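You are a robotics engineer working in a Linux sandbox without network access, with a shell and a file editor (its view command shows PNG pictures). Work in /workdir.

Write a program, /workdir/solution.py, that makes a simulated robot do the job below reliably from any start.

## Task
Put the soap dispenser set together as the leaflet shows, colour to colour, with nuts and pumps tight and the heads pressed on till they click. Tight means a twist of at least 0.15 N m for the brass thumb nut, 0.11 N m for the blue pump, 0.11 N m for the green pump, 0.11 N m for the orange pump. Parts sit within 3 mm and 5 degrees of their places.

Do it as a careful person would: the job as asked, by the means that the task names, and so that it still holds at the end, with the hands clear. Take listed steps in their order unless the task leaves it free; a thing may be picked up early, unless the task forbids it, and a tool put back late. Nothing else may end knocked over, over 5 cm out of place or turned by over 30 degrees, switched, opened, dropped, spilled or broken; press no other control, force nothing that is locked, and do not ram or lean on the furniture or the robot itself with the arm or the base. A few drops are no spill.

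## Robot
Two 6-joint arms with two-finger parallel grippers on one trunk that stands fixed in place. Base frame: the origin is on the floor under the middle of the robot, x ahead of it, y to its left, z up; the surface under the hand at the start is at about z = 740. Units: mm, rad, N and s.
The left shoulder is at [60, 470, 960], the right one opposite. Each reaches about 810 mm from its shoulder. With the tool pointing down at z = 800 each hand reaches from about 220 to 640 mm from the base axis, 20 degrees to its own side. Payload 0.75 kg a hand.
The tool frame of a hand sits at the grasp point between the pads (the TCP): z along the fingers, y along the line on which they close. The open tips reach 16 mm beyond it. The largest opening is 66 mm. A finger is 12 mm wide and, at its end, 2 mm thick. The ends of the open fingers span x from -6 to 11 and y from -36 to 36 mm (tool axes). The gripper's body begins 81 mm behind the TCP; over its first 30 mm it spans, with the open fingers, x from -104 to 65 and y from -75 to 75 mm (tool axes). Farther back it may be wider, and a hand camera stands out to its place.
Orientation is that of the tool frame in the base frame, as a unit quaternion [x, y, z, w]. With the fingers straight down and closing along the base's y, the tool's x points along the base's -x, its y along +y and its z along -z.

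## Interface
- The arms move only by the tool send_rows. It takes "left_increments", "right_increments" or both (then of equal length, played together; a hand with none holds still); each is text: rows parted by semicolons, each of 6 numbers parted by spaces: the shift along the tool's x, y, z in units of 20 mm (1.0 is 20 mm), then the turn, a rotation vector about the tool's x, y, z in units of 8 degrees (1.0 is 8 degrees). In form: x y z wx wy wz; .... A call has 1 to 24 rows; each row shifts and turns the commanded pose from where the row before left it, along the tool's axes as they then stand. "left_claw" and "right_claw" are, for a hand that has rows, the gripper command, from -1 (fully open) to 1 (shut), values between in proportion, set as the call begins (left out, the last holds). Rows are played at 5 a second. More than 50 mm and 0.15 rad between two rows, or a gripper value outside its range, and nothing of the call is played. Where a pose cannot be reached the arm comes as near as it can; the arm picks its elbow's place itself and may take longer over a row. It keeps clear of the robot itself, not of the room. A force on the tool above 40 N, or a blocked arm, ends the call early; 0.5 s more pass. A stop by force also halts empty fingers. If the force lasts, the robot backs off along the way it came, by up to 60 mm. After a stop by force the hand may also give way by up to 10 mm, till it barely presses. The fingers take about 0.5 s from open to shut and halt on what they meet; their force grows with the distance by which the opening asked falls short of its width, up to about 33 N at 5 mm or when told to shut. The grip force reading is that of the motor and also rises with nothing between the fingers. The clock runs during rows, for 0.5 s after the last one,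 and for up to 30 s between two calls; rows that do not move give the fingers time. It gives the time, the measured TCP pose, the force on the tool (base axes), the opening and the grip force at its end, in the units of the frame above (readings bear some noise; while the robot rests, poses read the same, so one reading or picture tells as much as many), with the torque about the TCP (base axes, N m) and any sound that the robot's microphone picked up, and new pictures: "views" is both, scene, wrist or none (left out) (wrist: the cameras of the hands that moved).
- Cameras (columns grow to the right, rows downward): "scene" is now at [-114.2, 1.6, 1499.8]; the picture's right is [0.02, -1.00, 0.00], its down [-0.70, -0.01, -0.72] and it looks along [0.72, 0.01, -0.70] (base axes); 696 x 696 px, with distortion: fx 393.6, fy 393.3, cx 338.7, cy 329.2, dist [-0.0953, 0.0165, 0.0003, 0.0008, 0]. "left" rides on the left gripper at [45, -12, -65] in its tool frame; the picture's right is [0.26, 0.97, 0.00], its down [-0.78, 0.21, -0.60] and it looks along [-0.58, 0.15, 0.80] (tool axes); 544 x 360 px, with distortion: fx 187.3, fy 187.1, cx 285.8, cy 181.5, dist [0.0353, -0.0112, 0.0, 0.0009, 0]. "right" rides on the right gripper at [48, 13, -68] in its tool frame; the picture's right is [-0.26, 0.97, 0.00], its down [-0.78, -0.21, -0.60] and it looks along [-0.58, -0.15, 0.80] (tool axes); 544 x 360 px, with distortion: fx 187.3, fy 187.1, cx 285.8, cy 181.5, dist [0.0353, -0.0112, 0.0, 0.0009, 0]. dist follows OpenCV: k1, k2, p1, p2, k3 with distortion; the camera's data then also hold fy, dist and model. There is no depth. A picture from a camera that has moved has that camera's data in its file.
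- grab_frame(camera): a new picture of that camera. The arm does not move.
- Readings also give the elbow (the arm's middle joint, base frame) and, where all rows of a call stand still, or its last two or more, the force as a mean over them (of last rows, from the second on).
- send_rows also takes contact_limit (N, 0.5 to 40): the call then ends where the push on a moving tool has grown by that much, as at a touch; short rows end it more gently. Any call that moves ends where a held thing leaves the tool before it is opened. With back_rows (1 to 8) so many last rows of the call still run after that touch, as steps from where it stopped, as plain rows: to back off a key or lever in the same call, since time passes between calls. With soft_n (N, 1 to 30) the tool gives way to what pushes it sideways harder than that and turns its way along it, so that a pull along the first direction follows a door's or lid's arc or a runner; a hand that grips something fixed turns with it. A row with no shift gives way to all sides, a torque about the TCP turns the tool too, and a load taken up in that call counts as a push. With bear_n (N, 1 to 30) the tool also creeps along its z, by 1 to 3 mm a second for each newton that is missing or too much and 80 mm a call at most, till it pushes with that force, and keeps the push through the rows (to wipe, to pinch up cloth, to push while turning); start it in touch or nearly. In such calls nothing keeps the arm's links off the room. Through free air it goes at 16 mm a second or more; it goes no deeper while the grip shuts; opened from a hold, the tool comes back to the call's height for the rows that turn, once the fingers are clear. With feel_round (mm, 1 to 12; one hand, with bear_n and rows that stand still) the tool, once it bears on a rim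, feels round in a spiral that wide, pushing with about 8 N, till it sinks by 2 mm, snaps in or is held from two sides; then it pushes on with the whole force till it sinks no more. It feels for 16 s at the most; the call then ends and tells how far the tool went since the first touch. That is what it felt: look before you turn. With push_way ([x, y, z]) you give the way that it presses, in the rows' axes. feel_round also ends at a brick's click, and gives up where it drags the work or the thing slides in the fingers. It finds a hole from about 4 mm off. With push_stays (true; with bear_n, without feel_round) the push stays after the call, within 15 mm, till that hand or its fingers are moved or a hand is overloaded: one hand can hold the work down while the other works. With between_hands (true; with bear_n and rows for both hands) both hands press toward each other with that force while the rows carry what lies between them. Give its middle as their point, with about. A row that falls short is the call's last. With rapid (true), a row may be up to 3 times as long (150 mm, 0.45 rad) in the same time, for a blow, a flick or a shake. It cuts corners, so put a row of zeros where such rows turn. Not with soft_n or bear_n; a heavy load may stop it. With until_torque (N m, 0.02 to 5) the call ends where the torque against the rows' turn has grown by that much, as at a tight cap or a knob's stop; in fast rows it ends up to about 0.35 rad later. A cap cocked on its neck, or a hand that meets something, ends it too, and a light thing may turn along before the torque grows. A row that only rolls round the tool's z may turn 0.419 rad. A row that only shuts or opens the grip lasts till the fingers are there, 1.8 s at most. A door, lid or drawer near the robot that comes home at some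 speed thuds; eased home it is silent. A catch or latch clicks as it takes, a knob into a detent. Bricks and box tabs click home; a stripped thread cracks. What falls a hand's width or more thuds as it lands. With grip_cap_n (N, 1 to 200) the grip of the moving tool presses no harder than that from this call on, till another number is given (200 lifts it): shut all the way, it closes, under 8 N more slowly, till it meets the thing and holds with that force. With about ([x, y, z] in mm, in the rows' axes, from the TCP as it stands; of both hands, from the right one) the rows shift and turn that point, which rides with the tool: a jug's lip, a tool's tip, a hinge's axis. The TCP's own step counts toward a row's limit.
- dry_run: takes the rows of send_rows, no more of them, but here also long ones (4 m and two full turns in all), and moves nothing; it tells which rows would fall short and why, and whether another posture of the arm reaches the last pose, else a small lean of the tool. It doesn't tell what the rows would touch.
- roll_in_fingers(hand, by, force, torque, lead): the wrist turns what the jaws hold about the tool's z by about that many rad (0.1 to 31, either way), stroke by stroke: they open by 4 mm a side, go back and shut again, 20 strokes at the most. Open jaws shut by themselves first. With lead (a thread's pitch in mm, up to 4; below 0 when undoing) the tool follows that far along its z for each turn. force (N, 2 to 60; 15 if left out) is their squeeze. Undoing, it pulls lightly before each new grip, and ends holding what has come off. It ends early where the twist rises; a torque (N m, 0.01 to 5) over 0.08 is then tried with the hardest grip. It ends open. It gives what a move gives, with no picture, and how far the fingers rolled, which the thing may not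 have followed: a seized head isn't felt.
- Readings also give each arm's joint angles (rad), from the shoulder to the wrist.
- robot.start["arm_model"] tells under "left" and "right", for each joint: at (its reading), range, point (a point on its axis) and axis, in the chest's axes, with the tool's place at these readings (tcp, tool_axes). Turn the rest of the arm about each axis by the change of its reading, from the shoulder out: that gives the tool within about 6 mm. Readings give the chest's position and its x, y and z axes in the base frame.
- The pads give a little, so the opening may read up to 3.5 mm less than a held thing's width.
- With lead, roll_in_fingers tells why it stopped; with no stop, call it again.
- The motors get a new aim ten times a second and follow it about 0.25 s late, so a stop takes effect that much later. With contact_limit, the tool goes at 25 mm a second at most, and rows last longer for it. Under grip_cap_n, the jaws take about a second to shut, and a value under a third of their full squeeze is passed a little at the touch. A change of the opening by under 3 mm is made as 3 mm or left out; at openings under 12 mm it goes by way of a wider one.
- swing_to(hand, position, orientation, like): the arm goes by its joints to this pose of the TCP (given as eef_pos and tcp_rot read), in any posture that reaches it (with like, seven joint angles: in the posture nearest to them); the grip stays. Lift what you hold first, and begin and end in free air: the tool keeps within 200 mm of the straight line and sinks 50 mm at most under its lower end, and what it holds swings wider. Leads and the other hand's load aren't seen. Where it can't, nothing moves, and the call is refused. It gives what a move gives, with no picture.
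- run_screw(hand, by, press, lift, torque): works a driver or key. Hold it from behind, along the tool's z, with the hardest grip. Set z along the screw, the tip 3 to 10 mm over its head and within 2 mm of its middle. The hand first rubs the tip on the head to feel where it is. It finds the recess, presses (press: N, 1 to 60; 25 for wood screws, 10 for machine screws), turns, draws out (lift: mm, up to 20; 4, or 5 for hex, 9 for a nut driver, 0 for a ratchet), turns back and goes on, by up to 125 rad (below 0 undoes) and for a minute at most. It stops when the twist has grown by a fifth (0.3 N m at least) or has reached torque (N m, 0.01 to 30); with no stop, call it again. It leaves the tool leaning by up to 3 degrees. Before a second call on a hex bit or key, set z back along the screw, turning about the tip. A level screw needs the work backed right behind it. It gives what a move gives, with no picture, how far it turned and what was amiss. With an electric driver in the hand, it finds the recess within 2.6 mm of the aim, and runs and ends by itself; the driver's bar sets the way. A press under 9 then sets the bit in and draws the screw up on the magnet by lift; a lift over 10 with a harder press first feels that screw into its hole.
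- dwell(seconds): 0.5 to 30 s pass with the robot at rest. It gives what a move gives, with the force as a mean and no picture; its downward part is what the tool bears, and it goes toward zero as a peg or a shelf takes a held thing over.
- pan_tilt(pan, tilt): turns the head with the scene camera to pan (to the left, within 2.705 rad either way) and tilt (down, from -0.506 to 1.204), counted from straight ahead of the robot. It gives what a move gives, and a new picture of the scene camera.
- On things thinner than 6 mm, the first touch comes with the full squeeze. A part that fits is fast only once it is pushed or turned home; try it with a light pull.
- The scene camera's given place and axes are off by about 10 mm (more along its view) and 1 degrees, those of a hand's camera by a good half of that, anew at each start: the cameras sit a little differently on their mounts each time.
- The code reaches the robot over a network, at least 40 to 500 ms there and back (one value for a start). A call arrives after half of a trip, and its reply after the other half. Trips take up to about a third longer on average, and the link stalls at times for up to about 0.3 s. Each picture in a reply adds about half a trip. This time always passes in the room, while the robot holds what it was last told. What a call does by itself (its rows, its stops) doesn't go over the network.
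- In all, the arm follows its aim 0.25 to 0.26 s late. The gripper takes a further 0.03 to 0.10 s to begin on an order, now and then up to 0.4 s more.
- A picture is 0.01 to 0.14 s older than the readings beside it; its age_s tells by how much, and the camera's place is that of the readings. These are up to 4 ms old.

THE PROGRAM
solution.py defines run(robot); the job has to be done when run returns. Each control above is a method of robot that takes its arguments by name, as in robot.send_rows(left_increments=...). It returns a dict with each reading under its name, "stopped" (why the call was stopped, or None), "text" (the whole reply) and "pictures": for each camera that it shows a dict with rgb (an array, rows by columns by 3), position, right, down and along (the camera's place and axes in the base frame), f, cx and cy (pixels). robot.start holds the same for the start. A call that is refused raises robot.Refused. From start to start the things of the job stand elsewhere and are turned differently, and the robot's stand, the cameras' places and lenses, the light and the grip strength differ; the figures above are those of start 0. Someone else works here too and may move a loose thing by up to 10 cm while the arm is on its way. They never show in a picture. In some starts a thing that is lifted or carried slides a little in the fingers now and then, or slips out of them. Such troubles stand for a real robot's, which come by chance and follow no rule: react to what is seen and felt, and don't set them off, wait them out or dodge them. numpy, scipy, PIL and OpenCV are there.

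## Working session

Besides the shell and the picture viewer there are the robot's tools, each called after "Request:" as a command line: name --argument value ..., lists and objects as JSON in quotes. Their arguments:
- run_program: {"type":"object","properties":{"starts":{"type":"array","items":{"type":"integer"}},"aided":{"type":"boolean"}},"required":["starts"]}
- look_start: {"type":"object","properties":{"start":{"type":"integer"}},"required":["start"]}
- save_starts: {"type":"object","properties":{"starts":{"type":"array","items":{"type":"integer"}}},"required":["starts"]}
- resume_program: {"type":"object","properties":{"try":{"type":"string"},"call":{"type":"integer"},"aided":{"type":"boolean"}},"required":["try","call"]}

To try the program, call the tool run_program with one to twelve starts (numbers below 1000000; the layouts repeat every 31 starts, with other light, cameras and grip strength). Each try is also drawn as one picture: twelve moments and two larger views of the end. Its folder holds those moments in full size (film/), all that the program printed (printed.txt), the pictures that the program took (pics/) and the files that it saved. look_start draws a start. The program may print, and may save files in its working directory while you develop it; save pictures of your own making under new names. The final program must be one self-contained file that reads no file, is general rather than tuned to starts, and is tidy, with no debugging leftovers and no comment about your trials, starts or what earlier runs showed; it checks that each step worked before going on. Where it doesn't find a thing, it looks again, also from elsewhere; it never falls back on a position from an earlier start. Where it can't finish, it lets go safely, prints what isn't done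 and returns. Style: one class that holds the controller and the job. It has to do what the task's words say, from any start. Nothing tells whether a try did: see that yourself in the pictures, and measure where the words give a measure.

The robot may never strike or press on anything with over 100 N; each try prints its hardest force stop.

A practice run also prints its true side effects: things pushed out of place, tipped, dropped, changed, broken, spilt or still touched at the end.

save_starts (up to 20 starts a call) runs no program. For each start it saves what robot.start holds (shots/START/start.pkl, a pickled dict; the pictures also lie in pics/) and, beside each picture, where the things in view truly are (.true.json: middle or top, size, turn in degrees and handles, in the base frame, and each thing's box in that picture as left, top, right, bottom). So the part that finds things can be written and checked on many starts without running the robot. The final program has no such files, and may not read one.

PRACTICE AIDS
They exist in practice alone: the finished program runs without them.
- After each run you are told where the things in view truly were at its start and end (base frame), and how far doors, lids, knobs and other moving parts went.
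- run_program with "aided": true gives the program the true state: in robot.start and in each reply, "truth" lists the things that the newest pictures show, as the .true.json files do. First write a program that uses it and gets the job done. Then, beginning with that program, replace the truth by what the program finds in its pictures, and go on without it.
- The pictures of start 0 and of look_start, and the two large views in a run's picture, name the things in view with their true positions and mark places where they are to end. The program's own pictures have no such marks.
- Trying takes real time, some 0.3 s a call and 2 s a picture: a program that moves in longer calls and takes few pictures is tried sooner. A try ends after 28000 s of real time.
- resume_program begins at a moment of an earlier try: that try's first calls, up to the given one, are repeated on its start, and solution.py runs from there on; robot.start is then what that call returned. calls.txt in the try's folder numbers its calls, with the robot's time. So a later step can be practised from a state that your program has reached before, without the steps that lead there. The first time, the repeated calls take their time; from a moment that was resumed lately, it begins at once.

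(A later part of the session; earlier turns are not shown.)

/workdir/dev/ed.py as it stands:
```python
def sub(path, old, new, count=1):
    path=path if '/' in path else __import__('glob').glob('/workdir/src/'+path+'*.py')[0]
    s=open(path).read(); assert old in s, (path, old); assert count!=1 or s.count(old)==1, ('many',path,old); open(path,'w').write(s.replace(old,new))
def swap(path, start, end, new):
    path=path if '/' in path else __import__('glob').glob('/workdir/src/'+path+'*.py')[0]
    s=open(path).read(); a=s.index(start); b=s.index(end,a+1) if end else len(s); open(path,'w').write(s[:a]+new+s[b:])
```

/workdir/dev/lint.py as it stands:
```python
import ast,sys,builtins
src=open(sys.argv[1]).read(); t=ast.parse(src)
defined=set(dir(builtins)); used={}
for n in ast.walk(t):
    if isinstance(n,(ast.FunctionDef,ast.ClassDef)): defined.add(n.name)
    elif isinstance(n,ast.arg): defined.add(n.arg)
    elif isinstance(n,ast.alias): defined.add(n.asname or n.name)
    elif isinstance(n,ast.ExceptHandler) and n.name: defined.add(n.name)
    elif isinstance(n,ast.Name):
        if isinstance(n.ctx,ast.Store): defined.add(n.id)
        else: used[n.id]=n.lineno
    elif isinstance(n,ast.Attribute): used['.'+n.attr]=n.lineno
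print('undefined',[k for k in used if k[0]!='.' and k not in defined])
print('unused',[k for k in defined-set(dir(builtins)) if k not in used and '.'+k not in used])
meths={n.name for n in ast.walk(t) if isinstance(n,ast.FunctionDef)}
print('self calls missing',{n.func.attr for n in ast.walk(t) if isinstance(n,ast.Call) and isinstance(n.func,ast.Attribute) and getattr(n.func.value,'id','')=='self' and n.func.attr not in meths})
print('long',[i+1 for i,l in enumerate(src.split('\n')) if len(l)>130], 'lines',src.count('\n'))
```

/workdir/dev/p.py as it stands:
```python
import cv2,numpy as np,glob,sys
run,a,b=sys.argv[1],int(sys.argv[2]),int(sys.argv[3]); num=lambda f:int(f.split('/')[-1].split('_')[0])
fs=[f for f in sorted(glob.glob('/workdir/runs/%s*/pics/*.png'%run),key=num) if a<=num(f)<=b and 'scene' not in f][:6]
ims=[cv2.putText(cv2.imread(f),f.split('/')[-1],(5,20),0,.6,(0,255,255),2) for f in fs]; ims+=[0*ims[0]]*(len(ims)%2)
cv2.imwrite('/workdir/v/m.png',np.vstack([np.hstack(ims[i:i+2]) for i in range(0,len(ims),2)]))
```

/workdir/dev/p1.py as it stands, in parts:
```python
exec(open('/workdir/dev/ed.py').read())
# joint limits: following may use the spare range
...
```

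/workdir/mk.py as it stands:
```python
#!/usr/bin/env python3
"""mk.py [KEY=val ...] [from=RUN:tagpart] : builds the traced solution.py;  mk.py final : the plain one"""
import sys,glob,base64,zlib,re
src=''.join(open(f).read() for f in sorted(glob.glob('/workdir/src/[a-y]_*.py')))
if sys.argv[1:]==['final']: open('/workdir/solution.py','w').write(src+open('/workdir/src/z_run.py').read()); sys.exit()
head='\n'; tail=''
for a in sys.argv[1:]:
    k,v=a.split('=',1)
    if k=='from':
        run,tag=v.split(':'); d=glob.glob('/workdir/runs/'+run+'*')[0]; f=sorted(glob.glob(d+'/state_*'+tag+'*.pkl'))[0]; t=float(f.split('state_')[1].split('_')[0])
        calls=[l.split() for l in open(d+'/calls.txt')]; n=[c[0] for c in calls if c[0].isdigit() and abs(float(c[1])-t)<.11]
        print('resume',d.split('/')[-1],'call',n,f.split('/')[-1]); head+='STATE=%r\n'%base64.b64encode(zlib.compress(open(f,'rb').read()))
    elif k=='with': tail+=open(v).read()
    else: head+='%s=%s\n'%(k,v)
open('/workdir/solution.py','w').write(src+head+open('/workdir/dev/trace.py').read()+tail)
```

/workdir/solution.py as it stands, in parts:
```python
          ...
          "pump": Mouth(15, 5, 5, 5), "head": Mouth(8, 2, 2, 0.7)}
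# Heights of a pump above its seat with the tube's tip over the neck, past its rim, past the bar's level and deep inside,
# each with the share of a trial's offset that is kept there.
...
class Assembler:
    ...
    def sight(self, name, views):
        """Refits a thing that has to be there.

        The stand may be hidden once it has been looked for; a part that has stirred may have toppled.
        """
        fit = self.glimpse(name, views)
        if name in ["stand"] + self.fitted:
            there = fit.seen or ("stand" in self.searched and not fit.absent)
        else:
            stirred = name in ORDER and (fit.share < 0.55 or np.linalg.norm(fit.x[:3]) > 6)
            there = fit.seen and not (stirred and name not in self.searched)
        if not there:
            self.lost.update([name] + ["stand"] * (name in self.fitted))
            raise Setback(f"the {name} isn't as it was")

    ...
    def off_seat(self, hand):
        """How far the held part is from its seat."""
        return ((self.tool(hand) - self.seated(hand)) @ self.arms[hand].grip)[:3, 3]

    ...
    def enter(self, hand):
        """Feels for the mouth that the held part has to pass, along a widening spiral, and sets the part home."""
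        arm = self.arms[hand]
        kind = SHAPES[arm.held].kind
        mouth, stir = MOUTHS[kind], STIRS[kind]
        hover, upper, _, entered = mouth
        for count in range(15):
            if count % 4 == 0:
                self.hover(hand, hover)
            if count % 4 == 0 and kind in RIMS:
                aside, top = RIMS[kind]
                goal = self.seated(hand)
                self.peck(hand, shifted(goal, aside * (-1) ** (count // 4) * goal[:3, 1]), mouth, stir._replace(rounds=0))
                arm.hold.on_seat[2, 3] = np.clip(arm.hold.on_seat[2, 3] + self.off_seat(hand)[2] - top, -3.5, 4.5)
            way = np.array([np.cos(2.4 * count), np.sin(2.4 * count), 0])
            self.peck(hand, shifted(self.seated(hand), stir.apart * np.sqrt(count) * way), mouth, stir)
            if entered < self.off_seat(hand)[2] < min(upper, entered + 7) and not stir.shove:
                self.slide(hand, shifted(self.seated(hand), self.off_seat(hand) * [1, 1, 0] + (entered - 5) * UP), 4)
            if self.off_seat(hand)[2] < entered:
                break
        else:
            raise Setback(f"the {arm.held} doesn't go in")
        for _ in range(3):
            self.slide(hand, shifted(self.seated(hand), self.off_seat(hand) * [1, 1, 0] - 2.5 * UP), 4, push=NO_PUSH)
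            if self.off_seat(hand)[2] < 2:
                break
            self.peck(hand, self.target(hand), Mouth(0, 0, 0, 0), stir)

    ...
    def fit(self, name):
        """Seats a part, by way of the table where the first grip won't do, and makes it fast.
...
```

Request:
run_program --starts '[358,362,363,364,365,367,368,369]'

```text
start 358: the program ran to its end; ended at 2219 s after 1089 calls; force stops 0; side effects: none; picture: runs/081_start358/film.png
truly, at the start (base frame, mm): neck bar middle [292.0, -13.0, 759.0], turned -93.0 degrees; blue dispenser bottle middle [663.0, 298.0, 800.0], turned -132.0 degrees; green dispenser bottle middle [454.0, 237.0, 800.0], turned 99.0 degrees; orange dispenser bottle middle [475.0, 379.0, 800.0], turned 148.0 degrees; brass thumb nut middle [273.0, 192.0, 748.0], turned -32.0 degrees; brass thumb nut middle [256.0, 388.0, 748.0], turned -22.0 degrees; blue pump middle [604.0, -341.0, 754.0], turned -174.0 degrees; blue pump head middle [257.0, -277.0, 751.0], turned 17.0 degrees; green pump middle [398.0, -473.0, 754.0], turned 88.0 degrees; green pump head middle [538.0, -475.0, 751.0], turned -56.0 degrees; orange pump middle [269.0, -446.0, 754.0], turned -99.0 degrees; orange pump head middle [588.0, -132.0, 751.0], turned -71.0 degrees; bar rest middle [292.0, -13.0, 748.0], turned -93.0 degrees; dispenser stand middle [468.0, 0.0, 803.0], turned -90.0 degrees; pump holder middle [530.0, -288.0, 794.0], turned -95.0 degrees; peg board middle [348.0, -310.0, 752.0], turned -90.0 degrees
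truly, at the end (base frame, mm): neck bar middle [469.0, -1.0, 850.0], turned -90.0 degrees; blue dispenser bottle middle [468.0, 85.0, 810.0], turned -88.0 degrees; green dispenser bottle middle [468.0, 1.0, 810.0], turned 92.0 degrees; orange dispenser bottle middle [469.0, -85.0, 810.0], turned 91.0 degrees; brass thumb nut middle [468.0, -143.0, 862.0], turned -77.0 degrees; brass thumb nut middle [468.0, 143.0, 862.0], turned -22.0 degrees; blue pump middle [468.0, 85.0, 826.0], turned 26.0 degrees; blue pump head middle [456.0, 84.0, 893.0], turned -89.0 degrees; green pump middle [468.0, 1.0, 826.0], turned -9.0 degrees; green pump head middle [456.0, 0.0, 893.0], turned -89.0 degrees; orange pump middle [469.0, -85.0, 826.0], turned -17.0 degrees; orange pump head middle [457.0, -85.0, 893.0], turned -89.0 degrees
The set is put together.

start 362: the program ran to its end; ended at 3040 s after 1557 calls; force stops 0; side effects: none; picture: runs/081_start362/film.png
truly, at the start (base frame, mm): neck bar middle [359.0, 157.0, 759.0], turned -109.0 degrees; blue dispenser bottle middle [572.0, 389.0, 800.0], turned 70.0 degrees; green dispenser bottle middle [507.0, 636.0, 800.0], turned 125.0 degrees; orange dispenser bottle middle [420.0, 446.0, 800.0], turned 108.0 degrees; brass thumb nut middle [606.0, 288.0, 748.0], turned 30.0 degrees; brass thumb nut middle [582.0, 538.0, 748.0], turned 175.0 degrees; blue pump middle [615.0, -245.0, 754.0], turned -62.0 degrees; blue pump head middle [505.0, -335.0, 751.0], turned 1.0 degrees; green pump middle [607.0, 54.0, 754.0], turned 75.0 degrees; green pump head middle [483.0, -170.0, 750.0], turned -100.0 degrees; orange pump middle [629.0, -57.0, 754.0], turned 45.0 degrees; orange pump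 head middle [381.0, -105.0, 751.0], turned 63.0 degrees; bar rest middle [359.0, 157.0, 748.0], turned -109.0 degrees; dispenser stand middle [518.0, 150.0, 803.0], turned -90.0 degrees; peg board middle [384.0, -210.0, 752.0], turned -68.0 degrees; pump holder middle [538.0, -170.0, 794.0], turned -90.0 degrees
truly, at the end (base frame, mm): neck bar middle [516.0, 150.0, 850.0], turned -92.0 degrees; blue dispenser bottle middle [519.0, 234.0, 810.0], turned 85.0 degrees; green dispenser bottle middle [517.0, 151.0, 810.0], turned 92.0 degrees; orange dispenser bottle middle [513.0, 65.0, 810.0], turned 89.0 degrees; brass thumb nut middle [511.0, 7.0, 862.0], turned 78.0 degrees; brass thumb nut middle [521.0, 293.0, 862.0], turned 18.0 degrees; blue pump middle [519.0, 234.0, 826.0], turned 19.0 degrees; blue pump head middle [508.0, 234.0, 893.0], turned -92.0 degrees; green pump middle [517.0, 151.0, 826.0], turned -7.0 degrees; green pump head middle [505.0, 151.0, 894.0], turned -91.0 degrees; orange pump middle [513.0, 65.0, 826.0], turned -8.0 degrees; orange pump head middle [502.0, 65.0, 893.0], turned -92.0 degrees
the orange bottle isn't as it was
the blue head isn't as it was
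the right arm has no free way
The set is put together.

start 363: the program ran to its end; ended at 2902 s after 1515 calls; force stops 0; side effects: none; picture: runs/081_start363/film.png
truly, at the start (base frame, mm): neck bar middle [341.0, 84.0, 759.0], turned -81.0 degrees; blue dispenser bottle middle [300.0, 387.0, 800.0], turned 23.0 degrees; green dispenser bottle middle [373.0, 297.0, 800.0], turned -83.0 degrees; orange dispenser bottle middle [526.0, 350.0, 800.0], turned 118.0 degrees; brass thumb nut middle [408.0, 413.0, 748.0], turned 174.0 degrees; brass thumb nut middle [557.0, 164.0, 748.0], turned 80.0 degrees; blue pump middle [274.0, -293.0, 753.0], turned 170.0 degrees; blue pump head middle [357.0, -216.0, 763.0], turned 147.0 degrees; green pump middle [359.0, -381.0, 754.0], turned -11.0 degrees; green pump head middle [463.0, -357.0, 751.0], turned -84.0 degrees; orange pump middle [604.0, -129.0, 754.0], turned -87.0 degrees; orange pump head middle [253.0, -193.0, 751.0], turned -172.0 degrees; peg board middle [379.0, -215.0, 752.0], turned -101.0 degrees; bar rest middle [341.0, 84.0, 748.0], turned -81.0 degrees; pump holder middle [513.0, -184.0, 794.0], turned -107.0 degrees; dispenser stand middle [468.0, 100.0, 803.0], turned -90.0 degrees
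truly, at the end (base frame, mm): neck bar middle [469.0, 102.0, 850.0], turned -89.0 degrees; blue dispenser bottle middle [468.0, 185.0, 810.0], turned -91.0 degrees; green dispenser bottle middle [468.0, 100.0, 810.0], turned -88.0 degrees; orange dispenser bottle middle [469.0, 15.0, 810.0], turned 91.0 degrees; brass thumb nut middle [468.0, 243.0, 862.0], turned 121.0 degrees; brass thumb nut middle [470.0, -43.0, 862.0], turned 1.0 degrees; blue pump middle [468.0, 185.0, 826.0], turned 23.0 degrees; blue pump head middle [457.0, 185.0, 894.0], turned -91.0 degrees; green pump middle [468.0, 100.0, 826.0], turned 23.0 degrees; green pump head middle [457.0, 99.0, 893.0], turned -88.0 degrees; orange pump middle [469.0, 15.0, 826.0], turned -21.0 degrees; orange pump head middle [457.0, 15.0, 893.0], turned -89.0 degrees
the orange pump isn't as it was
there is no room to take the orange pump that way
the orange pump isn't as it was
there is no room to take the orange pump that way
there is no room to take the orange pump that way
the right arm stopped: stopped in row 7 (right hand): the held thing left the tool; the commanded pose is now the measured one
The set is put together.

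start 364: the program ran to its end; ended at 2226 s after 1281 calls; force stops 0; side effects: none; picture: runs/081_start364/film.png
truly, at the start (base frame, mm): neck bar middle [318.0, -23.0, 759.0], turned -115.0 degrees; blue dispenser bottle middle [570.0, -11.0, 800.0], turned -83.0 degrees; green dispenser bottle middle [609.0, 209.0, 800.0], turned -106.0 degrees; orange dispenser bottle middle [442.0, 243.0, 800.0], turned -13.0 degrees; brass thumb nut middle [612.0, -94.0, 748.0], turned 154.0 degrees; brass thumb nut middle [342.0, 199.0, 748.0], turned 67.0 degrees; blue pump middle [374.0, -466.0, 754.0], turned 17.0 degrees; blue pump head middle [261.0, -326.0, 751.0], turned 105.0 degrees; green pump middle [549.0, -466.0, 754.0], turned -40.0 degrees; green pump head middle [418.0, -401.0, 751.0], turned 156.0 degrees; orange pump middle [470.0, -366.0, 753.0], turned -18.0 degrees; orange pump head middle [514.0, -516.0, 751.0], turned -111.0 degrees; bar rest middle [318.0, -23.0, 748.0], turned -115.0 degrees; dispenser stand middle [468.0, 0.0, 803.0], turned -90.0 degrees; peg board middle [404.0, -300.0, 752.0], turned -117.0 degrees; pump holder middle [524.0, -372.0, 794.0], turned -117.0 degrees
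truly, at the end (base frame, mm): neck bar middle [463.0, 1.0, 850.0], turned -90.0 degrees; blue dispenser bottle middle [464.0, 85.0, 810.0], turned -89.0 degrees; green dispenser bottle middle [463.0, -1.0, 810.0], turned -91.0 degrees; orange dispenser bottle middle [463.0, -85.0, 810.0], turned 85.0 degrees; brass thumb nut middle [463.0, -143.0, 862.0], turned 147.0 degrees; brass thumb nut middle [464.0, 143.0, 862.0], turned 67.0 degrees; blue pump middle [464.0, 85.0, 826.0], turned 18.0 degrees; blue pump head middle [453.0, 85.0, 893.0], turned -88.0 degrees; green pump middle [463.0, -1.0, 826.0], turned 67.0 degrees; green pump head middle [452.0, -1.0, 893.0], turned -90.0 degrees; orange pump middle [463.0, -85.0, 826.0], turned -87.0 degrees; orange pump head middle [519.0, -577.0, 751.0], turned 136.0 degrees; pump holder middle [542.0, -362.0, 794.0], turned -117.0 degrees
there is no room to take the orange pump that way
the left arm can't follow its way
the orange head isn't as it was
the orange head isn't as it was
the orange head isn't as it was
the orange head isn't as it was
the orange head isn't as it was
the orange head isn't as it was
the orange head isn't as it was
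the orange head isn't as it was
Not done: the orange head isn't as it was; not fitted: orange head

start 365: the program ran to its end; ended at 2065 s after 1199 calls; force stops 0; side effects: none; picture: runs/081_start365/film.png
truly, at the start (base frame, mm): neck bar middle [286.0, 146.0, 759.0], turned -100.0 degrees; blue dispenser bottle middle [387.0, 418.0, 800.0], turned -83.0 degrees; green dispenser bottle middle [293.0, 402.0, 800.0], turned -110.0 degrees; orange dispenser bottle middle [330.0, 583.0, 800.0], turned 60.0 degrees; brass thumb nut middle [609.0, 306.0, 748.0], turned -55.0 degrees; brass thumb nut middle [498.0, 517.0, 748.0], turned -139.0 degrees; blue pump middle [442.0, -279.0, 758.0], turned -85.0 degrees; blue pump head middle [384.0, 152.0, 751.0], turned 62.0 degrees; green pump middle [539.0, -279.0, 754.0], turned -161.0 degrees; green pump head middle [333.0, -182.0, 763.0], turned 96.0 degrees; orange pump middle [580.0, 151.0, 754.0], turned 62.0 degrees; orange pump head middle [593.0, -122.0, 751.0], turned -162.0 degrees; peg board middle [344.0, -159.0, 752.0], turned -87.0 degrees; pump holder middle [488.0, -160.0, 794.0], turned -102.0 degrees; bar rest middle [286.0, 146.0, 748.0], turned -100.0 degrees; dispenser stand middle [468.0, 150.0, 803.0], turned -90.0 degrees
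truly, at the end (base frame, mm): neck bar middle [463.0, 152.0, 850.0], turned -90.0 degrees; blue dispenser bottle middle [464.0, 237.0, 810.0], turned -88.0 degrees; green dispenser bottle middle [464.0, 150.0, 810.0], turned 88.0 degrees; orange dispenser bottle middle [465.0, 65.0, 810.0], turned -91.0 degrees; brass thumb nut middle [464.0, 8.0, 862.0], turned -106.0 degrees; brass thumb nut middle [464.0, 294.0, 862.0], turned 158.0 degrees; blue pump middle [464.0, 237.0, 826.0], turned 23.0 degrees; blue pump head middle [453.0, 236.0, 893.0], turned -89.0 degrees; green pump middle [464.0, 150.0, 826.0], turned 31.0 degrees; green pump head middle [452.0, 151.0, 893.0], turned -91.0 degrees; orange pump middle [465.0, 65.0, 826.0], turned -22.0 degrees; orange pump head middle [453.0, 65.0, 893.0], turned -90.0 degrees
the blue head has slipped in the fingers
The set is put together.

start 367: the program ran to its end; ended at 1658 s after 719 calls; force stops 0; side effects: none; picture: runs/081_start367/film.png
truly, at the start (base frame, mm): neck bar middle [329.0, 8.0, 759.0], turned -88.0 degrees; blue dispenser bottle middle [586.0, 73.0, 800.0], turned 134.0 degrees; green dispenser bottle middle [442.0, 393.0, 800.0], turned 166.0 degrees; orange dispenser bottle middle [303.0, 232.0, 800.0], turned -58.0 degrees; brass thumb nut middle [435.0, 307.0, 748.0], turned -73.0 degrees; brass thumb nut middle [538.0, 351.0, 748.0], turned -30.0 degrees; blue pump middle [555.0, -177.0, 754.0], turned -173.0 degrees; blue pump head middle [595.0, -247.0, 751.0], turned 44.0 degrees; green pump middle [576.0, -403.0, 754.0], turned -101.0 degrees; green pump head middle [301.0, -191.0, 751.0], turned -93.0 degrees; orange pump middle [465.0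, -315.0, 754.0], turned 19.0 degrees; orange pump head middle [235.0, -363.0, 751.0], turned -31.0 degrees; bar rest middle [329.0, 8.0, 748.0], turned -88.0 degrees; peg board middle [348.0, -310.0, 752.0], turned -90.0 degrees; dispenser stand middle [468.0, 0.0, 803.0], turned -90.0 degrees; pump holder middle [492.0, -342.0, 794.0], turned -96.0 degrees
truly, at the end (base frame, mm): neck bar middle [479.0, 0.0, 850.0], turned -95.0 degrees; blue dispenser bottle middle [477.0, 85.0, 813.0], turned 90.0 degrees; green dispenser bottle middle [473.0, -1.0, 812.0], turned 91.0 degrees; orange dispenser bottle middle [470.0, -85.0, 811.0], turned 92.0 degrees; brass thumb nut middle [435.0, 307.0, 748.0], turned -73.0 degrees; brass thumb nut middle [541.0, 311.0, 748.0], turned -62.0 degrees; blue pump middle [555.0, -177.0, 754.0], turned -173.0 degrees; blue pump head middle [595.0, -247.0, 751.0], turned 44.0 degrees; green pump middle [576.0, -403.0, 754.0], turned -101.0 degrees; green pump head middle [301.0, -191.0, 751.0], turned -93.0 degrees; orange pump middle [465.0, -315.0, 754.0], turned 19.0 degrees; orange pump head middle [235.0, -363.0, 751.0], turned -31.0 degrees; pump holder middle [492.0, -342.0, 794.0], turned -96.0 degrees
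the blue bottle isn't held well enough
the left arm stopped: stopped in row 5 (left hand): the held thing left the tool; the commanded pose is now the measured one
the left nut isn't held well enough
the left nut doesn't go in
the left nut doesn't go in
the left nut has slipped in the fingers
the left nut doesn't seem to sit right
the left arm stopped: stopped in row 5 (left hand): the held thing left the tool; the commanded pose is now the measured one
the left nut has slipped in the fingers
the left nut has slipped in the fingers
Not done: the left nut has slipped in the fingers; not fitted: left nut, right nut, blue pump, green pump, orange pump, blue head, green head, orange head

start 368: the program ran to its end; ended at 2392 s after 1362 calls; force stops 0; side effects: none; picture: runs/081_start368/film.png
truly, at the start (base frame, mm): neck bar middle [363.0, 50.0, 759.0], turned -90.0 degrees; blue dispenser bottle middle [595.0, 410.0, 800.0], turned -35.0 degrees; green dispenser bottle middle [375.0, 264.0, 800.0], turned 31.0 degrees; orange dispenser bottle middle [418.0, 367.0, 800.0], turned -167.0 degrees; brass thumb nut middle [521.0, 317.0, 748.0], turned -122.0 degrees; brass thumb nut middle [607.0, 210.0, 748.0], turned 118.0 degrees; blue pump middle [591.0, -385.0, 754.0], turned 138.0 degrees; blue pump head middle [624.0, -218.0, 751.0], turned 130.0 degrees; green pump middle [435.0, -103.0, 755.0], turned -159.0 degrees; green pump head middle [386.0, -235.0, 763.0], turned 90.0 degrees; orange pump middle [661.0, -143.0, 754.0], turned 91.0 degrees; orange pump head middle [295.0, -95.0, 751.0], turned -94.0 degrees; bar rest middle [363.0, 50.0, 748.0], turned -90.0 degrees; dispenser stand middle [518.0, 50.0, 803.0], turned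 -90.0 degrees; peg board middle [398.0, -260.0, 752.0], turned -90.0 degrees; pump holder middle [513.0, -292.0, 794.0], turned -93.0 degrees
truly, at the end (base frame, mm): neck bar middle [516.0, 50.0, 850.0], turned -89.0 degrees; blue dispenser bottle middle [515.0, 136.0, 810.0], turned -92.0 degrees; green dispenser bottle middle [517.0, 51.0, 810.0], turned -90.0 degrees; orange dispenser bottle middle [517.0, -34.0, 810.0], turned -91.0 degrees; brass thumb nut middle [515.0, 194.0, 862.0], turned 119.0 degrees; brass thumb nut middle [518.0, -92.0, 862.0], turned 124.0 degrees; blue pump middle [515.0, 136.0, 826.0], turned 67.0 degrees; blue pump head middle [503.0, 137.0, 894.0], turned -91.0 degrees; green pump middle [517.0, 51.0, 826.0], turned 39.0 degrees; green pump head middle [505.0, 51.0, 893.0], turned -90.0 degrees; orange pump middle [517.0, -34.0, 826.0], turned -10.0 degrees; orange pump head middle [505.0, -34.0, 893.0], turned -90.0 degrees
the neck bar isn't held well enough
the blue head has slipped in the fingers
the left arm can't follow its way
The set is put together.

start 369: the program ran to its end; ended at 1951 s after 1046 calls; force stops 0; side effects: none; picture: runs/081_start369/film.png
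truly, at the start (base frame, mm): neck bar middle [363.0, 26.0, 759.0], turned -97.0 degrees; blue dispenser bottle middle [539.0, 343.0, 800.0], turned 14.0 degrees; green dispenser bottle middle [362.0, 246.0, 800.0], turned -50.0 degrees; orange dispenser bottle middle [565.0, 251.0, 800.0], turned -140.0 degrees; brass thumb nut middle [602.0, 418.0, 748.0], turned -145.0 degrees; brass thumb nut middle [621.0, 357.0, 748.0], turned -22.0 degrees; blue pump middle [521.0, -393.0, 754.0], turned -9.0 degrees; blue pump head middle [236.0, -197.0, 751.0], turned -167.0 degrees; green pump middle [552.0, 47.0, 754.0], turned -125.0 degrees; green pump head middle [429.0, -426.0, 751.0], turned -156.0 degrees; orange pump middle [314.0, -317.0, 755.0], turned 13.0 degrees; orange pump head middle [437.0, -350.0, 751.0], turned -93.0 degrees; pump holder middle [525.0, -312.0, 794.0], turned -80.0 degrees; peg board middle [386.0, -325.0, 752.0], turned -80.0 degrees; dispenser stand middle [468.0, 0.0, 803.0], turned -90.0 degrees
truly, at the end (base frame, mm): neck bar middle [468.0, 2.0, 850.0], turned -90.0 degrees; blue dispenser bottle middle [467.0, 85.0, 810.0], turned -92.0 degrees; green dispenser bottle middle [466.0, 0.0, 810.0], turned -91.0 degrees; orange dispenser bottle middle [466.0, -86.0, 810.0], turned -89.0 degrees; brass thumb nut middle [467.0, 143.0, 862.0], turned 137.0 degrees; brass thumb nut middle [466.0, -143.0, 862.0], turned 87.0 degrees; blue pump middle [467.0, 85.0, 826.0], turned 27.0 degrees; blue pump head middle [456.0, 85.0, 893.0], turned -90.0 degrees; green pump middle [466.0, 0.0, 826.0], turned 41.0 degrees; green pump head middle [455.0, 1.0, 893.0], turned -91.0 degrees; orange pump middle [466.0, -86.0, 826.0], turned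 0.0 degrees; orange pump head middle [454.0, -86.0, 893.0], turned -90.0 degrees
The set is put together.
```

```bash
cd /workdir; ls runs/081_start364/pics | grep png | sort -n | tail -60 | tr '\n' ' '; echo; ls runs/081_start367/pics | grep png | sort -n | sed -n 55,150p | tr '\n' ' '; ls runs/081_start367/film
```

```text
1166_right.png 1168_right.png 1170_right.png 1175_right.png 1180_right.png 1185_right.png 1187_right.png 1189_right.png 1191_right.png 1194_right.png 1197_right.png 1199_right.png 1201_right.png 1203_right.png 1205_right.png 1209_right.png 1211_right.png 1214_right.png 1225_right.png 1227_right.png 1229_right.png 1231_right.png 1233_right.png 1236_right.png 1242_right.png 1244_right.png 1246_right.png 1248_right.png 1250_right.png 1254_right.png 1261_right.png 1263_right.png 1265_right.png 1267_right.png 1269_right.png 1273_right.png 1279_right.png 1281_right.png 1283_right.png 1285_right.png 1287_right.png 1291_right.png 1297_right.png 1299_right.png 1301_right.png 1303_right.png 1305_right.png 1309_right.png 1315_right.png 1317_right.png 1319_right.png 1321_right.png 1323_right.png 1328_right.png 1334_right.png 1336_right.png 1338_right.png 1340_right.png 1342_right.png 1346_right.png 
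179_left.png 184_left.png 186_left.png 190_left.png 192_left.png 202_left.png 206_left.png 208_left.png 212_left.png 214_left.png 219_left.png 228_left.png 230_left.png 232_left.png 235_left.png 238_left.png 241_left.png 244_left.png 247_left.png 249_left.png 253_left.png 255_left.png 264_left.png 267_left.png 273_left.png 275_left.png 278_left.png 280_left.png 284_left.png 286_left.png 290_left.png 303_left.png 320_left.png 323_left.png 325_left.png 329_left.png 337_left.png 339_left.png 341_left.png 343_left.png 345_left.png 349_left.png 351_left.png 354_left.png 356_left.png 358_left.png 364_left.png 372_left.png 374_left.png 376_left.png 379_left.png 382_left.png 385_left.png 387_left.png 390_left.png 392_left.png 395_left.png 398_left.png 405_left.png 413_left.png 421_left.png 435_right.png 437_right.png 439_right.png 441_right.png 443_right.png 447_left.png 456_left.png 458_left.png 460_left.png 462_left.png 464_left.png 467_left.png 469_left.png 474_left.png 476_left.png 479_left.png 482_left.png 485_left.png 492_left.png 500_left.png 508_left.png 520_right.png 522_right.png 524_right.png 527_right.png 530_right.png 535_left.png 537_left.png 540_left.png 548_left.png 555_left.png 564_right.png 566_right.png 570_right.png 572_right.png 00_0s.png
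01_47s.png
02_90s.png
03_148s.png
04_266s.png
05_370s.png
06_572s.png
07_748s.png
08_929s.png
09_1159s.png
10_1363s.png
11_1658s.png
```

View /workdir/runs/081_start367/film.png

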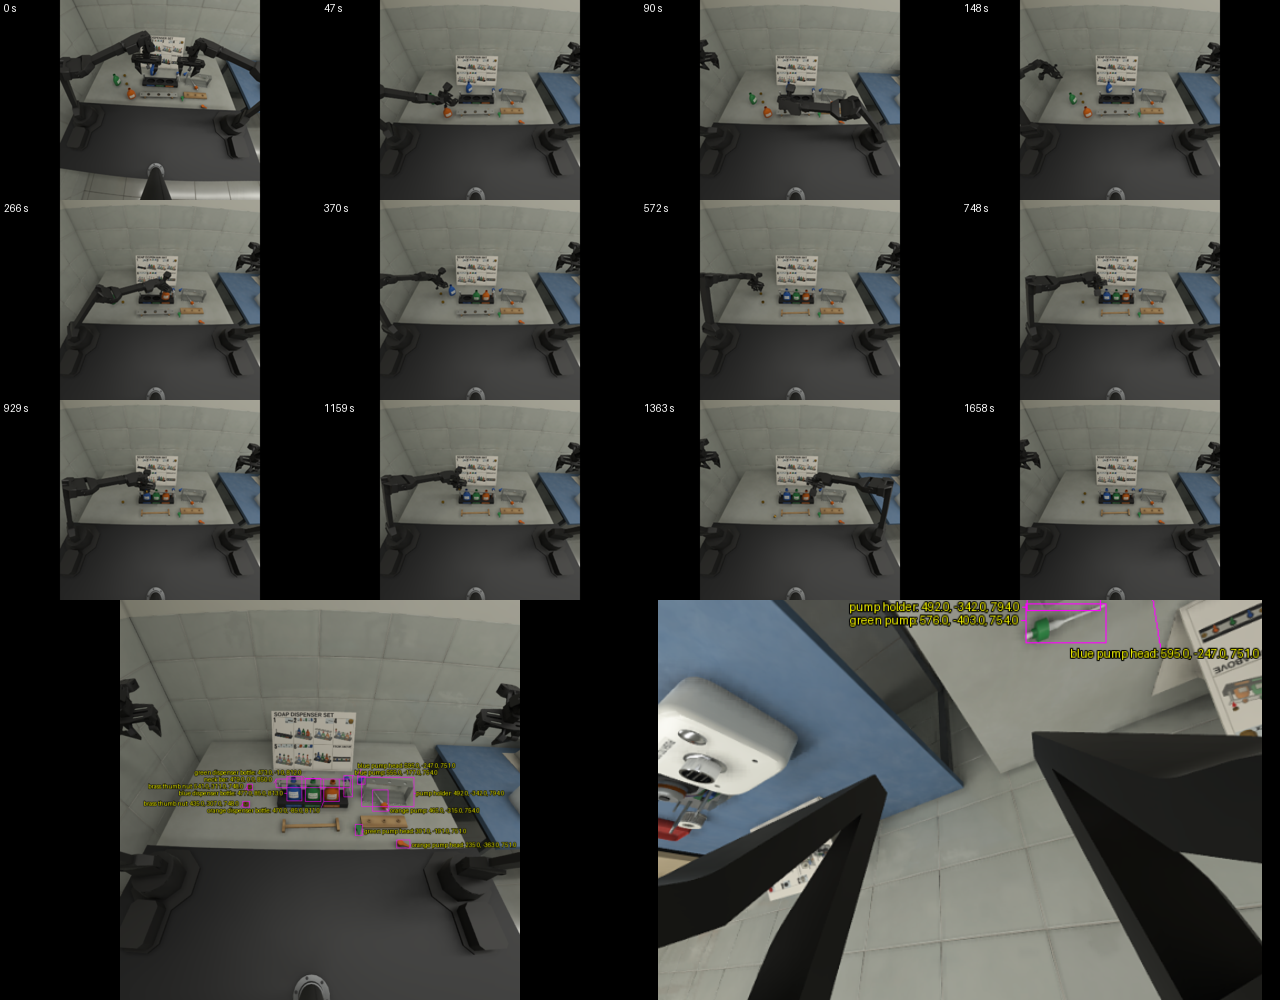

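```bash
cd /workdir && python - <<'E'
import cv2,numpy as np
fs=['367/pics/%d_left'%n for n in (303,320,323,325)]+['364/pics/%d_right'%n for n in (1214,1236,1242,1254)]
ims=[cv2.putText(cv2.imread('runs/081_start'+f+'.png'),f,(5,20),0,.6,(0,255,255),2) for f in fs]
cv2.imwrite('v/m.png',np.vstack([np.hstack(ims[i:i+2]) for i in range(0,8,2)]))
E
grep -n "def fit_part" -A32 src/c_*.py | cut -d- -f3- | cut -c1-140; grep -n "def find_part" -A36 src/c_*.py | cut -d- -f3- | cut -c1-140
```

```text
src/c_wsearch.py:69:def fit_part(views, shape, T, spread=None, **options):
    """Fits the whole pose of a part, turning it about its middle; without a spread it rests on something."""
    spread = spread or ((4, 4, 3, 0.06, 0.06, 0.2) if shape.kind == "pump" else (4, 4, 0.8, 0.008, 0.008, 0.2))
    middle = pose(None, shape.middle)
    return fit_shape(views, shape, lambda x: nudged(T @ middle, x) @ inverse(middle), spread, **options)


def fit_grip(view, shape, tool, grip, swell, blockers):
    """Fits a held part near the grip that it had; the fit says if it has turned or slid since.

    A part slides mostly up or down. The first fit of a grip, which has no swell yet, allows for more of a turn,
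    since the fingers right the part; of those that lie flat on the table only pumps and heads move much in that.
    A head's outline says little of its tilt, so the least turn that explains it is taken.
    """
    def fit_from(guess, shifts, turn, reaches=(12, 8, 5, 3, 2)):
        pads, start = tool @ pose(None, PAD), inverse(pose(None, PAD)) @ grip
        fit = fit_shape([view], shape, lambda x: shifted(pads @ to_pose(np.r_[0, 0, 0, x[3:]] + guess) @ start, x[:3]),
                        np.r_[shifts, [turn] * 3], reaches, blockers, swell or (0.0, 0.8))
        fit.slid = turn > 0.05
        return fit

    steady = fit_from(np.zeros(6), (1, 1, 1), 0.01 if swell else 0.025, (8, 5, 3, 2))
    if not swell and shape.kind not in ("pump", "head") and steady.share > 0.45:
        return steady
    guesses = [np.zeros(6)]
    moved = np.linalg.norm(steady.x[:3]) > 2.5 or np.linalg.norm(steady.x[3:]) > 0.07
    if (moved or steady.share < 0.55) and shape is not BAR:
        guesses += [size * way for way in np.diag([5, 0, 5, 0.2, 0, 0.2]) if way.any() for size in (1, -1, 2, -2)]
        guesses += [turn * np.eye(6)[4] for turn in np.arange(-0.6, 0.61, 0.075)]
    if steady.share < 0.3 and shape is not BAR:
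        guesses += [(x, 0, z, 0, turn, 0) for x, z in ((0, 0), (6, 0), (-6, 0), (0, 6)) for turn in np.arange(-1.2, 1.21, 0.15)]
    fits = [fit_from(guess, (2.5, 2.5, 5) if swell else (4, 4, 3), 0.1) for guess in guesses]
    for fit in fits:
src/c_wsearch.py:139:def find_part(views, shape, things, centre, reach, floor=None):
    """The best fit of a part that is none of the known things, scored from 0 to 1; None if no colour shows.

    With a floor, the part lies on something of about that height, perhaps at a slant, and not on the table.
    """
    masks = [unexplained(view, shape.colour, things, labels=not floor) for view in views]
    levels = ((70, 6), (25, 6), (35, 20)) if shape.kind == "bottle" else ((15, 6),)
    spread = (4, 4, 6, 0.15, 0.15, 0.2) if floor else None
    fits = []
    for spot in [spot for height, blur in levels
                 for spot in colour_spots(views, masks, (floor or TABLE) + height, centre, reach, blur)]:
        near, near_masks = views_of_spot(views, masks, spot, things)
        for way, rest in enumerate(RESTING[shape.kind] if near else ()):
            for T in part_guesses(near, near_masks, shape, rest, spot, floor or ground(things, spot)):
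                fit = fit_part(near, shape, T, spread, reaches=(5, 3, 2), blockers=things)
                if shape.kind == "bottle" and fit.share > 0.25:
                    fit = max(fit, fit_part(near, shape, fit.T, spread, reaches=(14, 10, 7, 5, 3, 2), blockers=things),
                              key=lambda fit: fit.share)
                fit.cover = np.mean([overlap(view, *mask, shape, fit.T)[0] for view, mask in zip(near, near_masks)])
                fit.score = fit.share * np.sqrt(fit.cover) * (0.85 if way else 1.0)
                fits.append(fit)
    return max(fits, key=lambda fit: fit.score, default=None)
```

View /workdir/v/m.png

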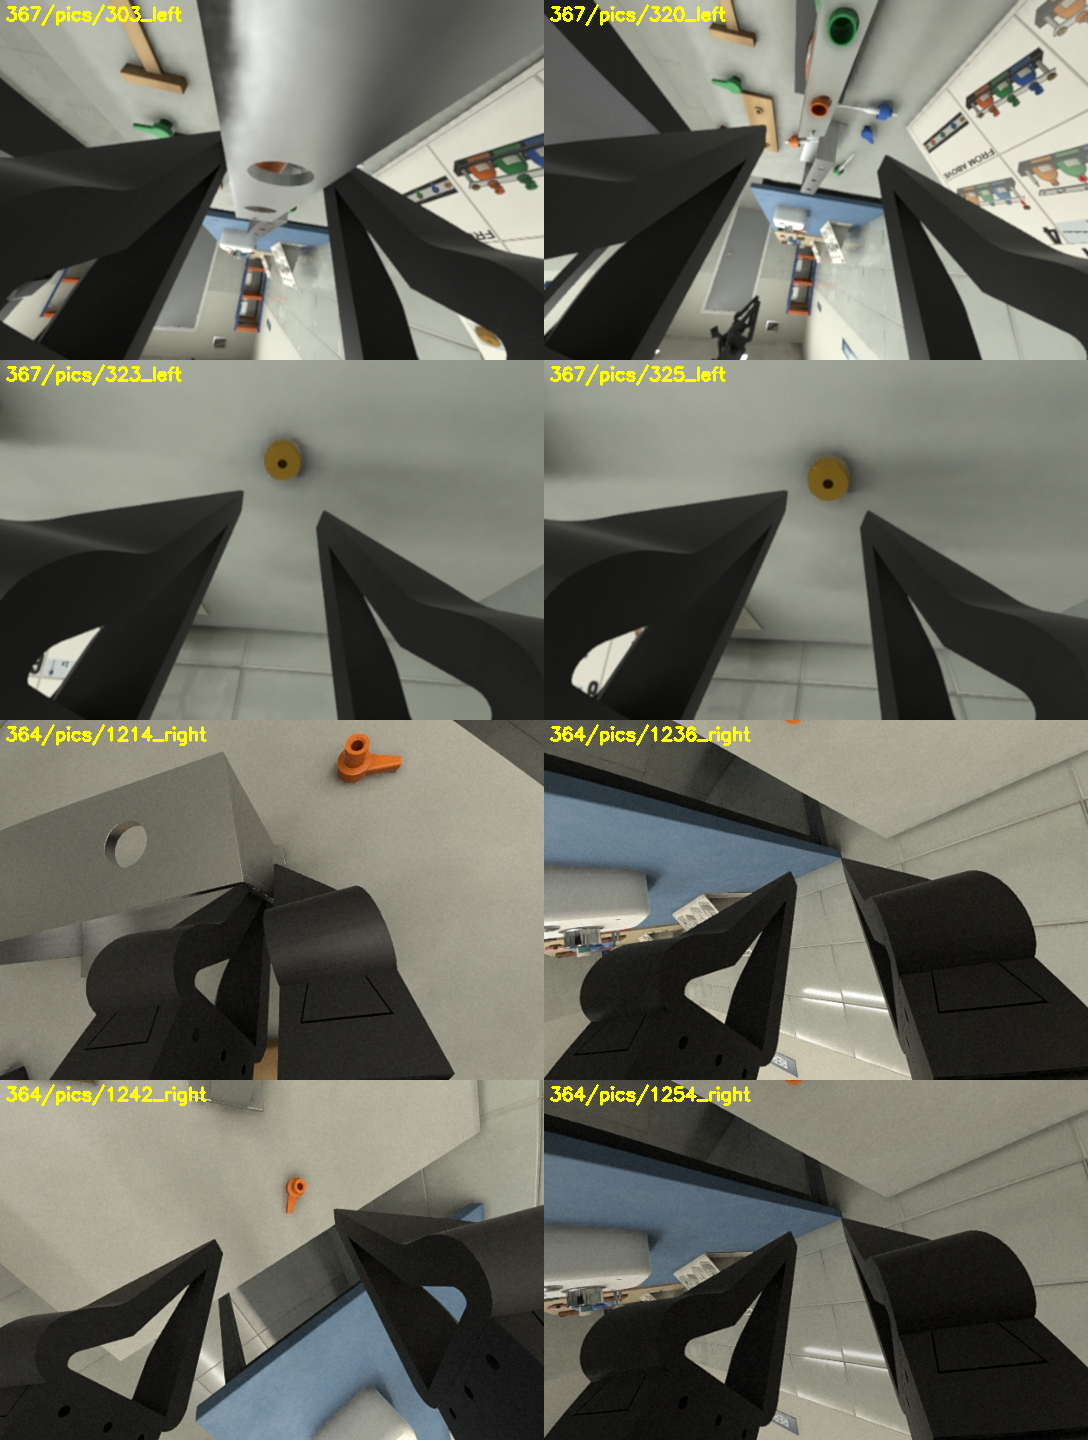

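```bash
cd /workdir && grep -n "absent" src/c_*.py | cut -c1-200; for d in runs/06[5-7]_* runs/07[1-58]_*; do awk '/SEAT neck bar/{on=1;f=0} /DONE neck bar/{on=0} on&&/peck/{gsub(/[\[\]]/," "); if($NF<6.5&&!f){f=1; printf "%.1f\n",sqrt($(NF-1)^2+$(NF-2)^2)}}' $d/trace.txt 2>/dev/null; done | sort -n | tr '\n' ' '; python dev/p.py 081_start367 337 345
```

```text
src/c_vision.py:202:                  absent=hits.sum() < 0.2 * (len(hits) - 25))
0.0 0.1 0.2 0.2 0.3 0.3 0.3 0.4 0.5 0.5 0.6 0.6 0.6 0.6 0.6 0.7 0.7 0.7 0.8 0.9 0.9 0.9 0.9 1.0 1.1 1.1 1.1 1.1 1.1 1.2 1.2 1.2 1.3 1.3 1.3 1.3 1.4 1.4 1.4 1.5 1.5 1.5 1.5 1.7 1.7 1.7 1.9 2.0 2.2 2.6 2.9 3.4 3.9 4.4 5.2 
```

View /workdir/v/m.png

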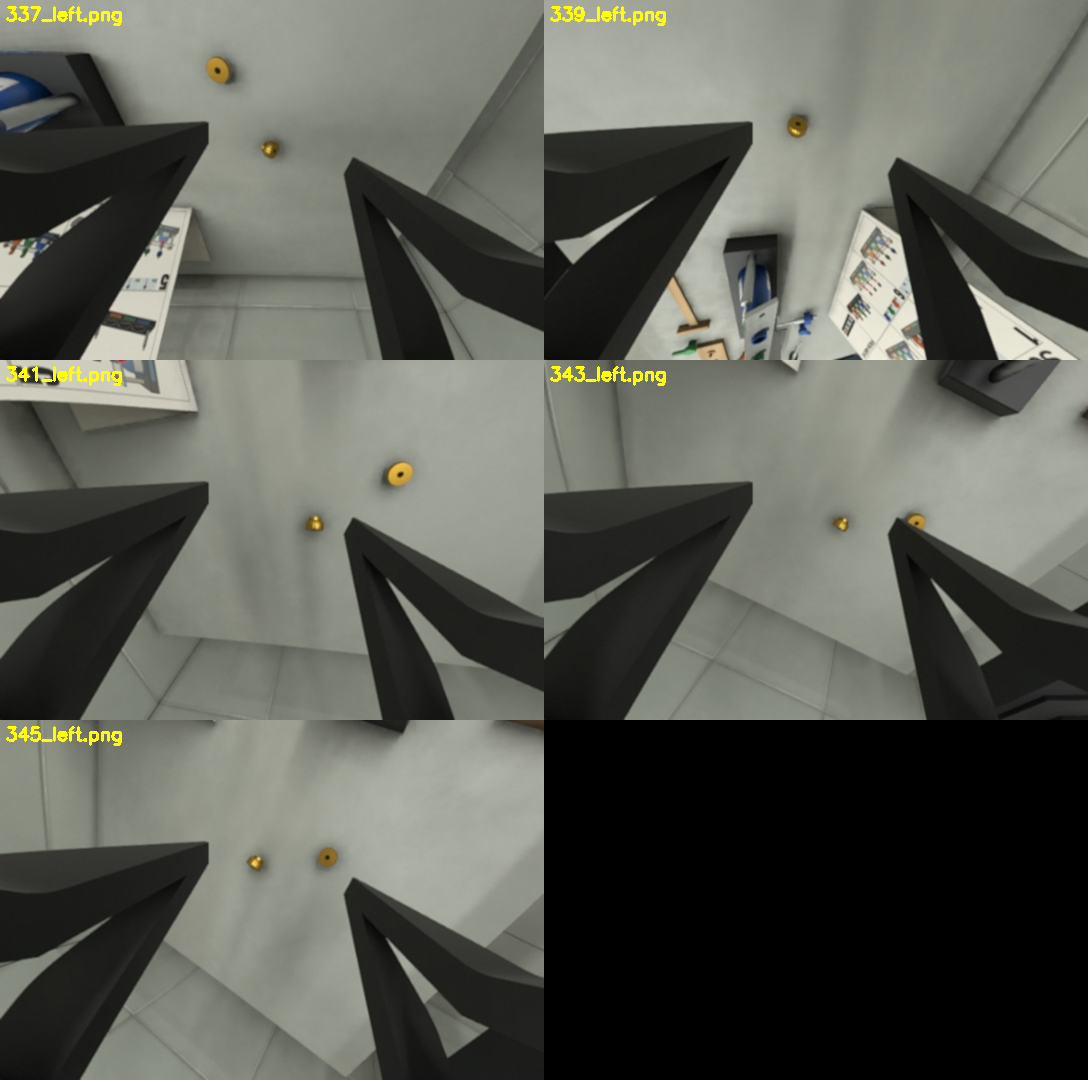

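```bash
cd /workdir && export OMP_NUM_THREADS=1 OPENBLAS_NUM_THREADS=1 && python - <<'E'
exec(open('dev/ed.py').read())
sub('g','''        The stand may be hidden once it has been looked for; a part that has stirred may have toppled.
''','''        The stand may be hidden once it has been looked for, and so may a part when other approaches to it have failed.
        A part that has stirred may have toppled.
''')
sub('g','''            there = fit.seen and not (stirred and name not in self.searched)
''','''            hidden = len(self.failed) > 1 and not fit.absent
            there = (fit.seen or hidden) if name in self.searched else (fit.seen and not stirred)
''')
sub('g','''            if self.off_seat(hand)[2] < entered:
                break
        else:
''','''            beside = kind == "bar" and np.linalg.norm(self.off_seat(hand)[:2]) > BAR_ASIDE
            if self.off_seat(hand)[2] < entered and not beside:
                break
        else:
''')
sub('e','''# Heights of a pump above its seat with''','''# A bar that goes down farther than this from its seat has tipped the bottles and passed beside a stud.
BAR_ASIDE = 7.0
# Heights of a pump above its seat with''')
E
./mk.py final && python dev/lint.py solution.py && python -m py_compile solution.py && diff bak/solution_081.py solution.py; cp -r src bak/src_082; cp solution.py bak/solution_082.py
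```

```text
undefined []
unused ['__init__', '_', 'run']
self calls missing set()
long [] lines 2613
1356a1357,1358
> # A bar that goes down farther than this from its seat has tipped the bottles and passed beside a stud.
> BAR_ASIDE = 7.0
1874c1876,1877
<         The stand may be hidden once it has been looked for; a part that has stirred may have toppled.
---
>         The stand may be hidden once it has been looked for, and so may a part when other approaches to it have failed.
>         A part that has stirred may have toppled.
1881c1884,1885
<             there = fit.seen and not (stirred and name not in self.searched)
---
>             hidden = len(self.failed) > 1 and not fit.absent
>             there = (fit.seen or hidden) if name in self.searched else (fit.seen and not stirred)
2135c2139,2140
<             if self.off_seat(hand)[2] < entered:
---
>             beside = kind == "bar" and np.linalg.norm(self.off_seat(hand)[:2]) > BAR_ASIDE
>             if self.off_seat(hand)[2] < entered and not beside:
```

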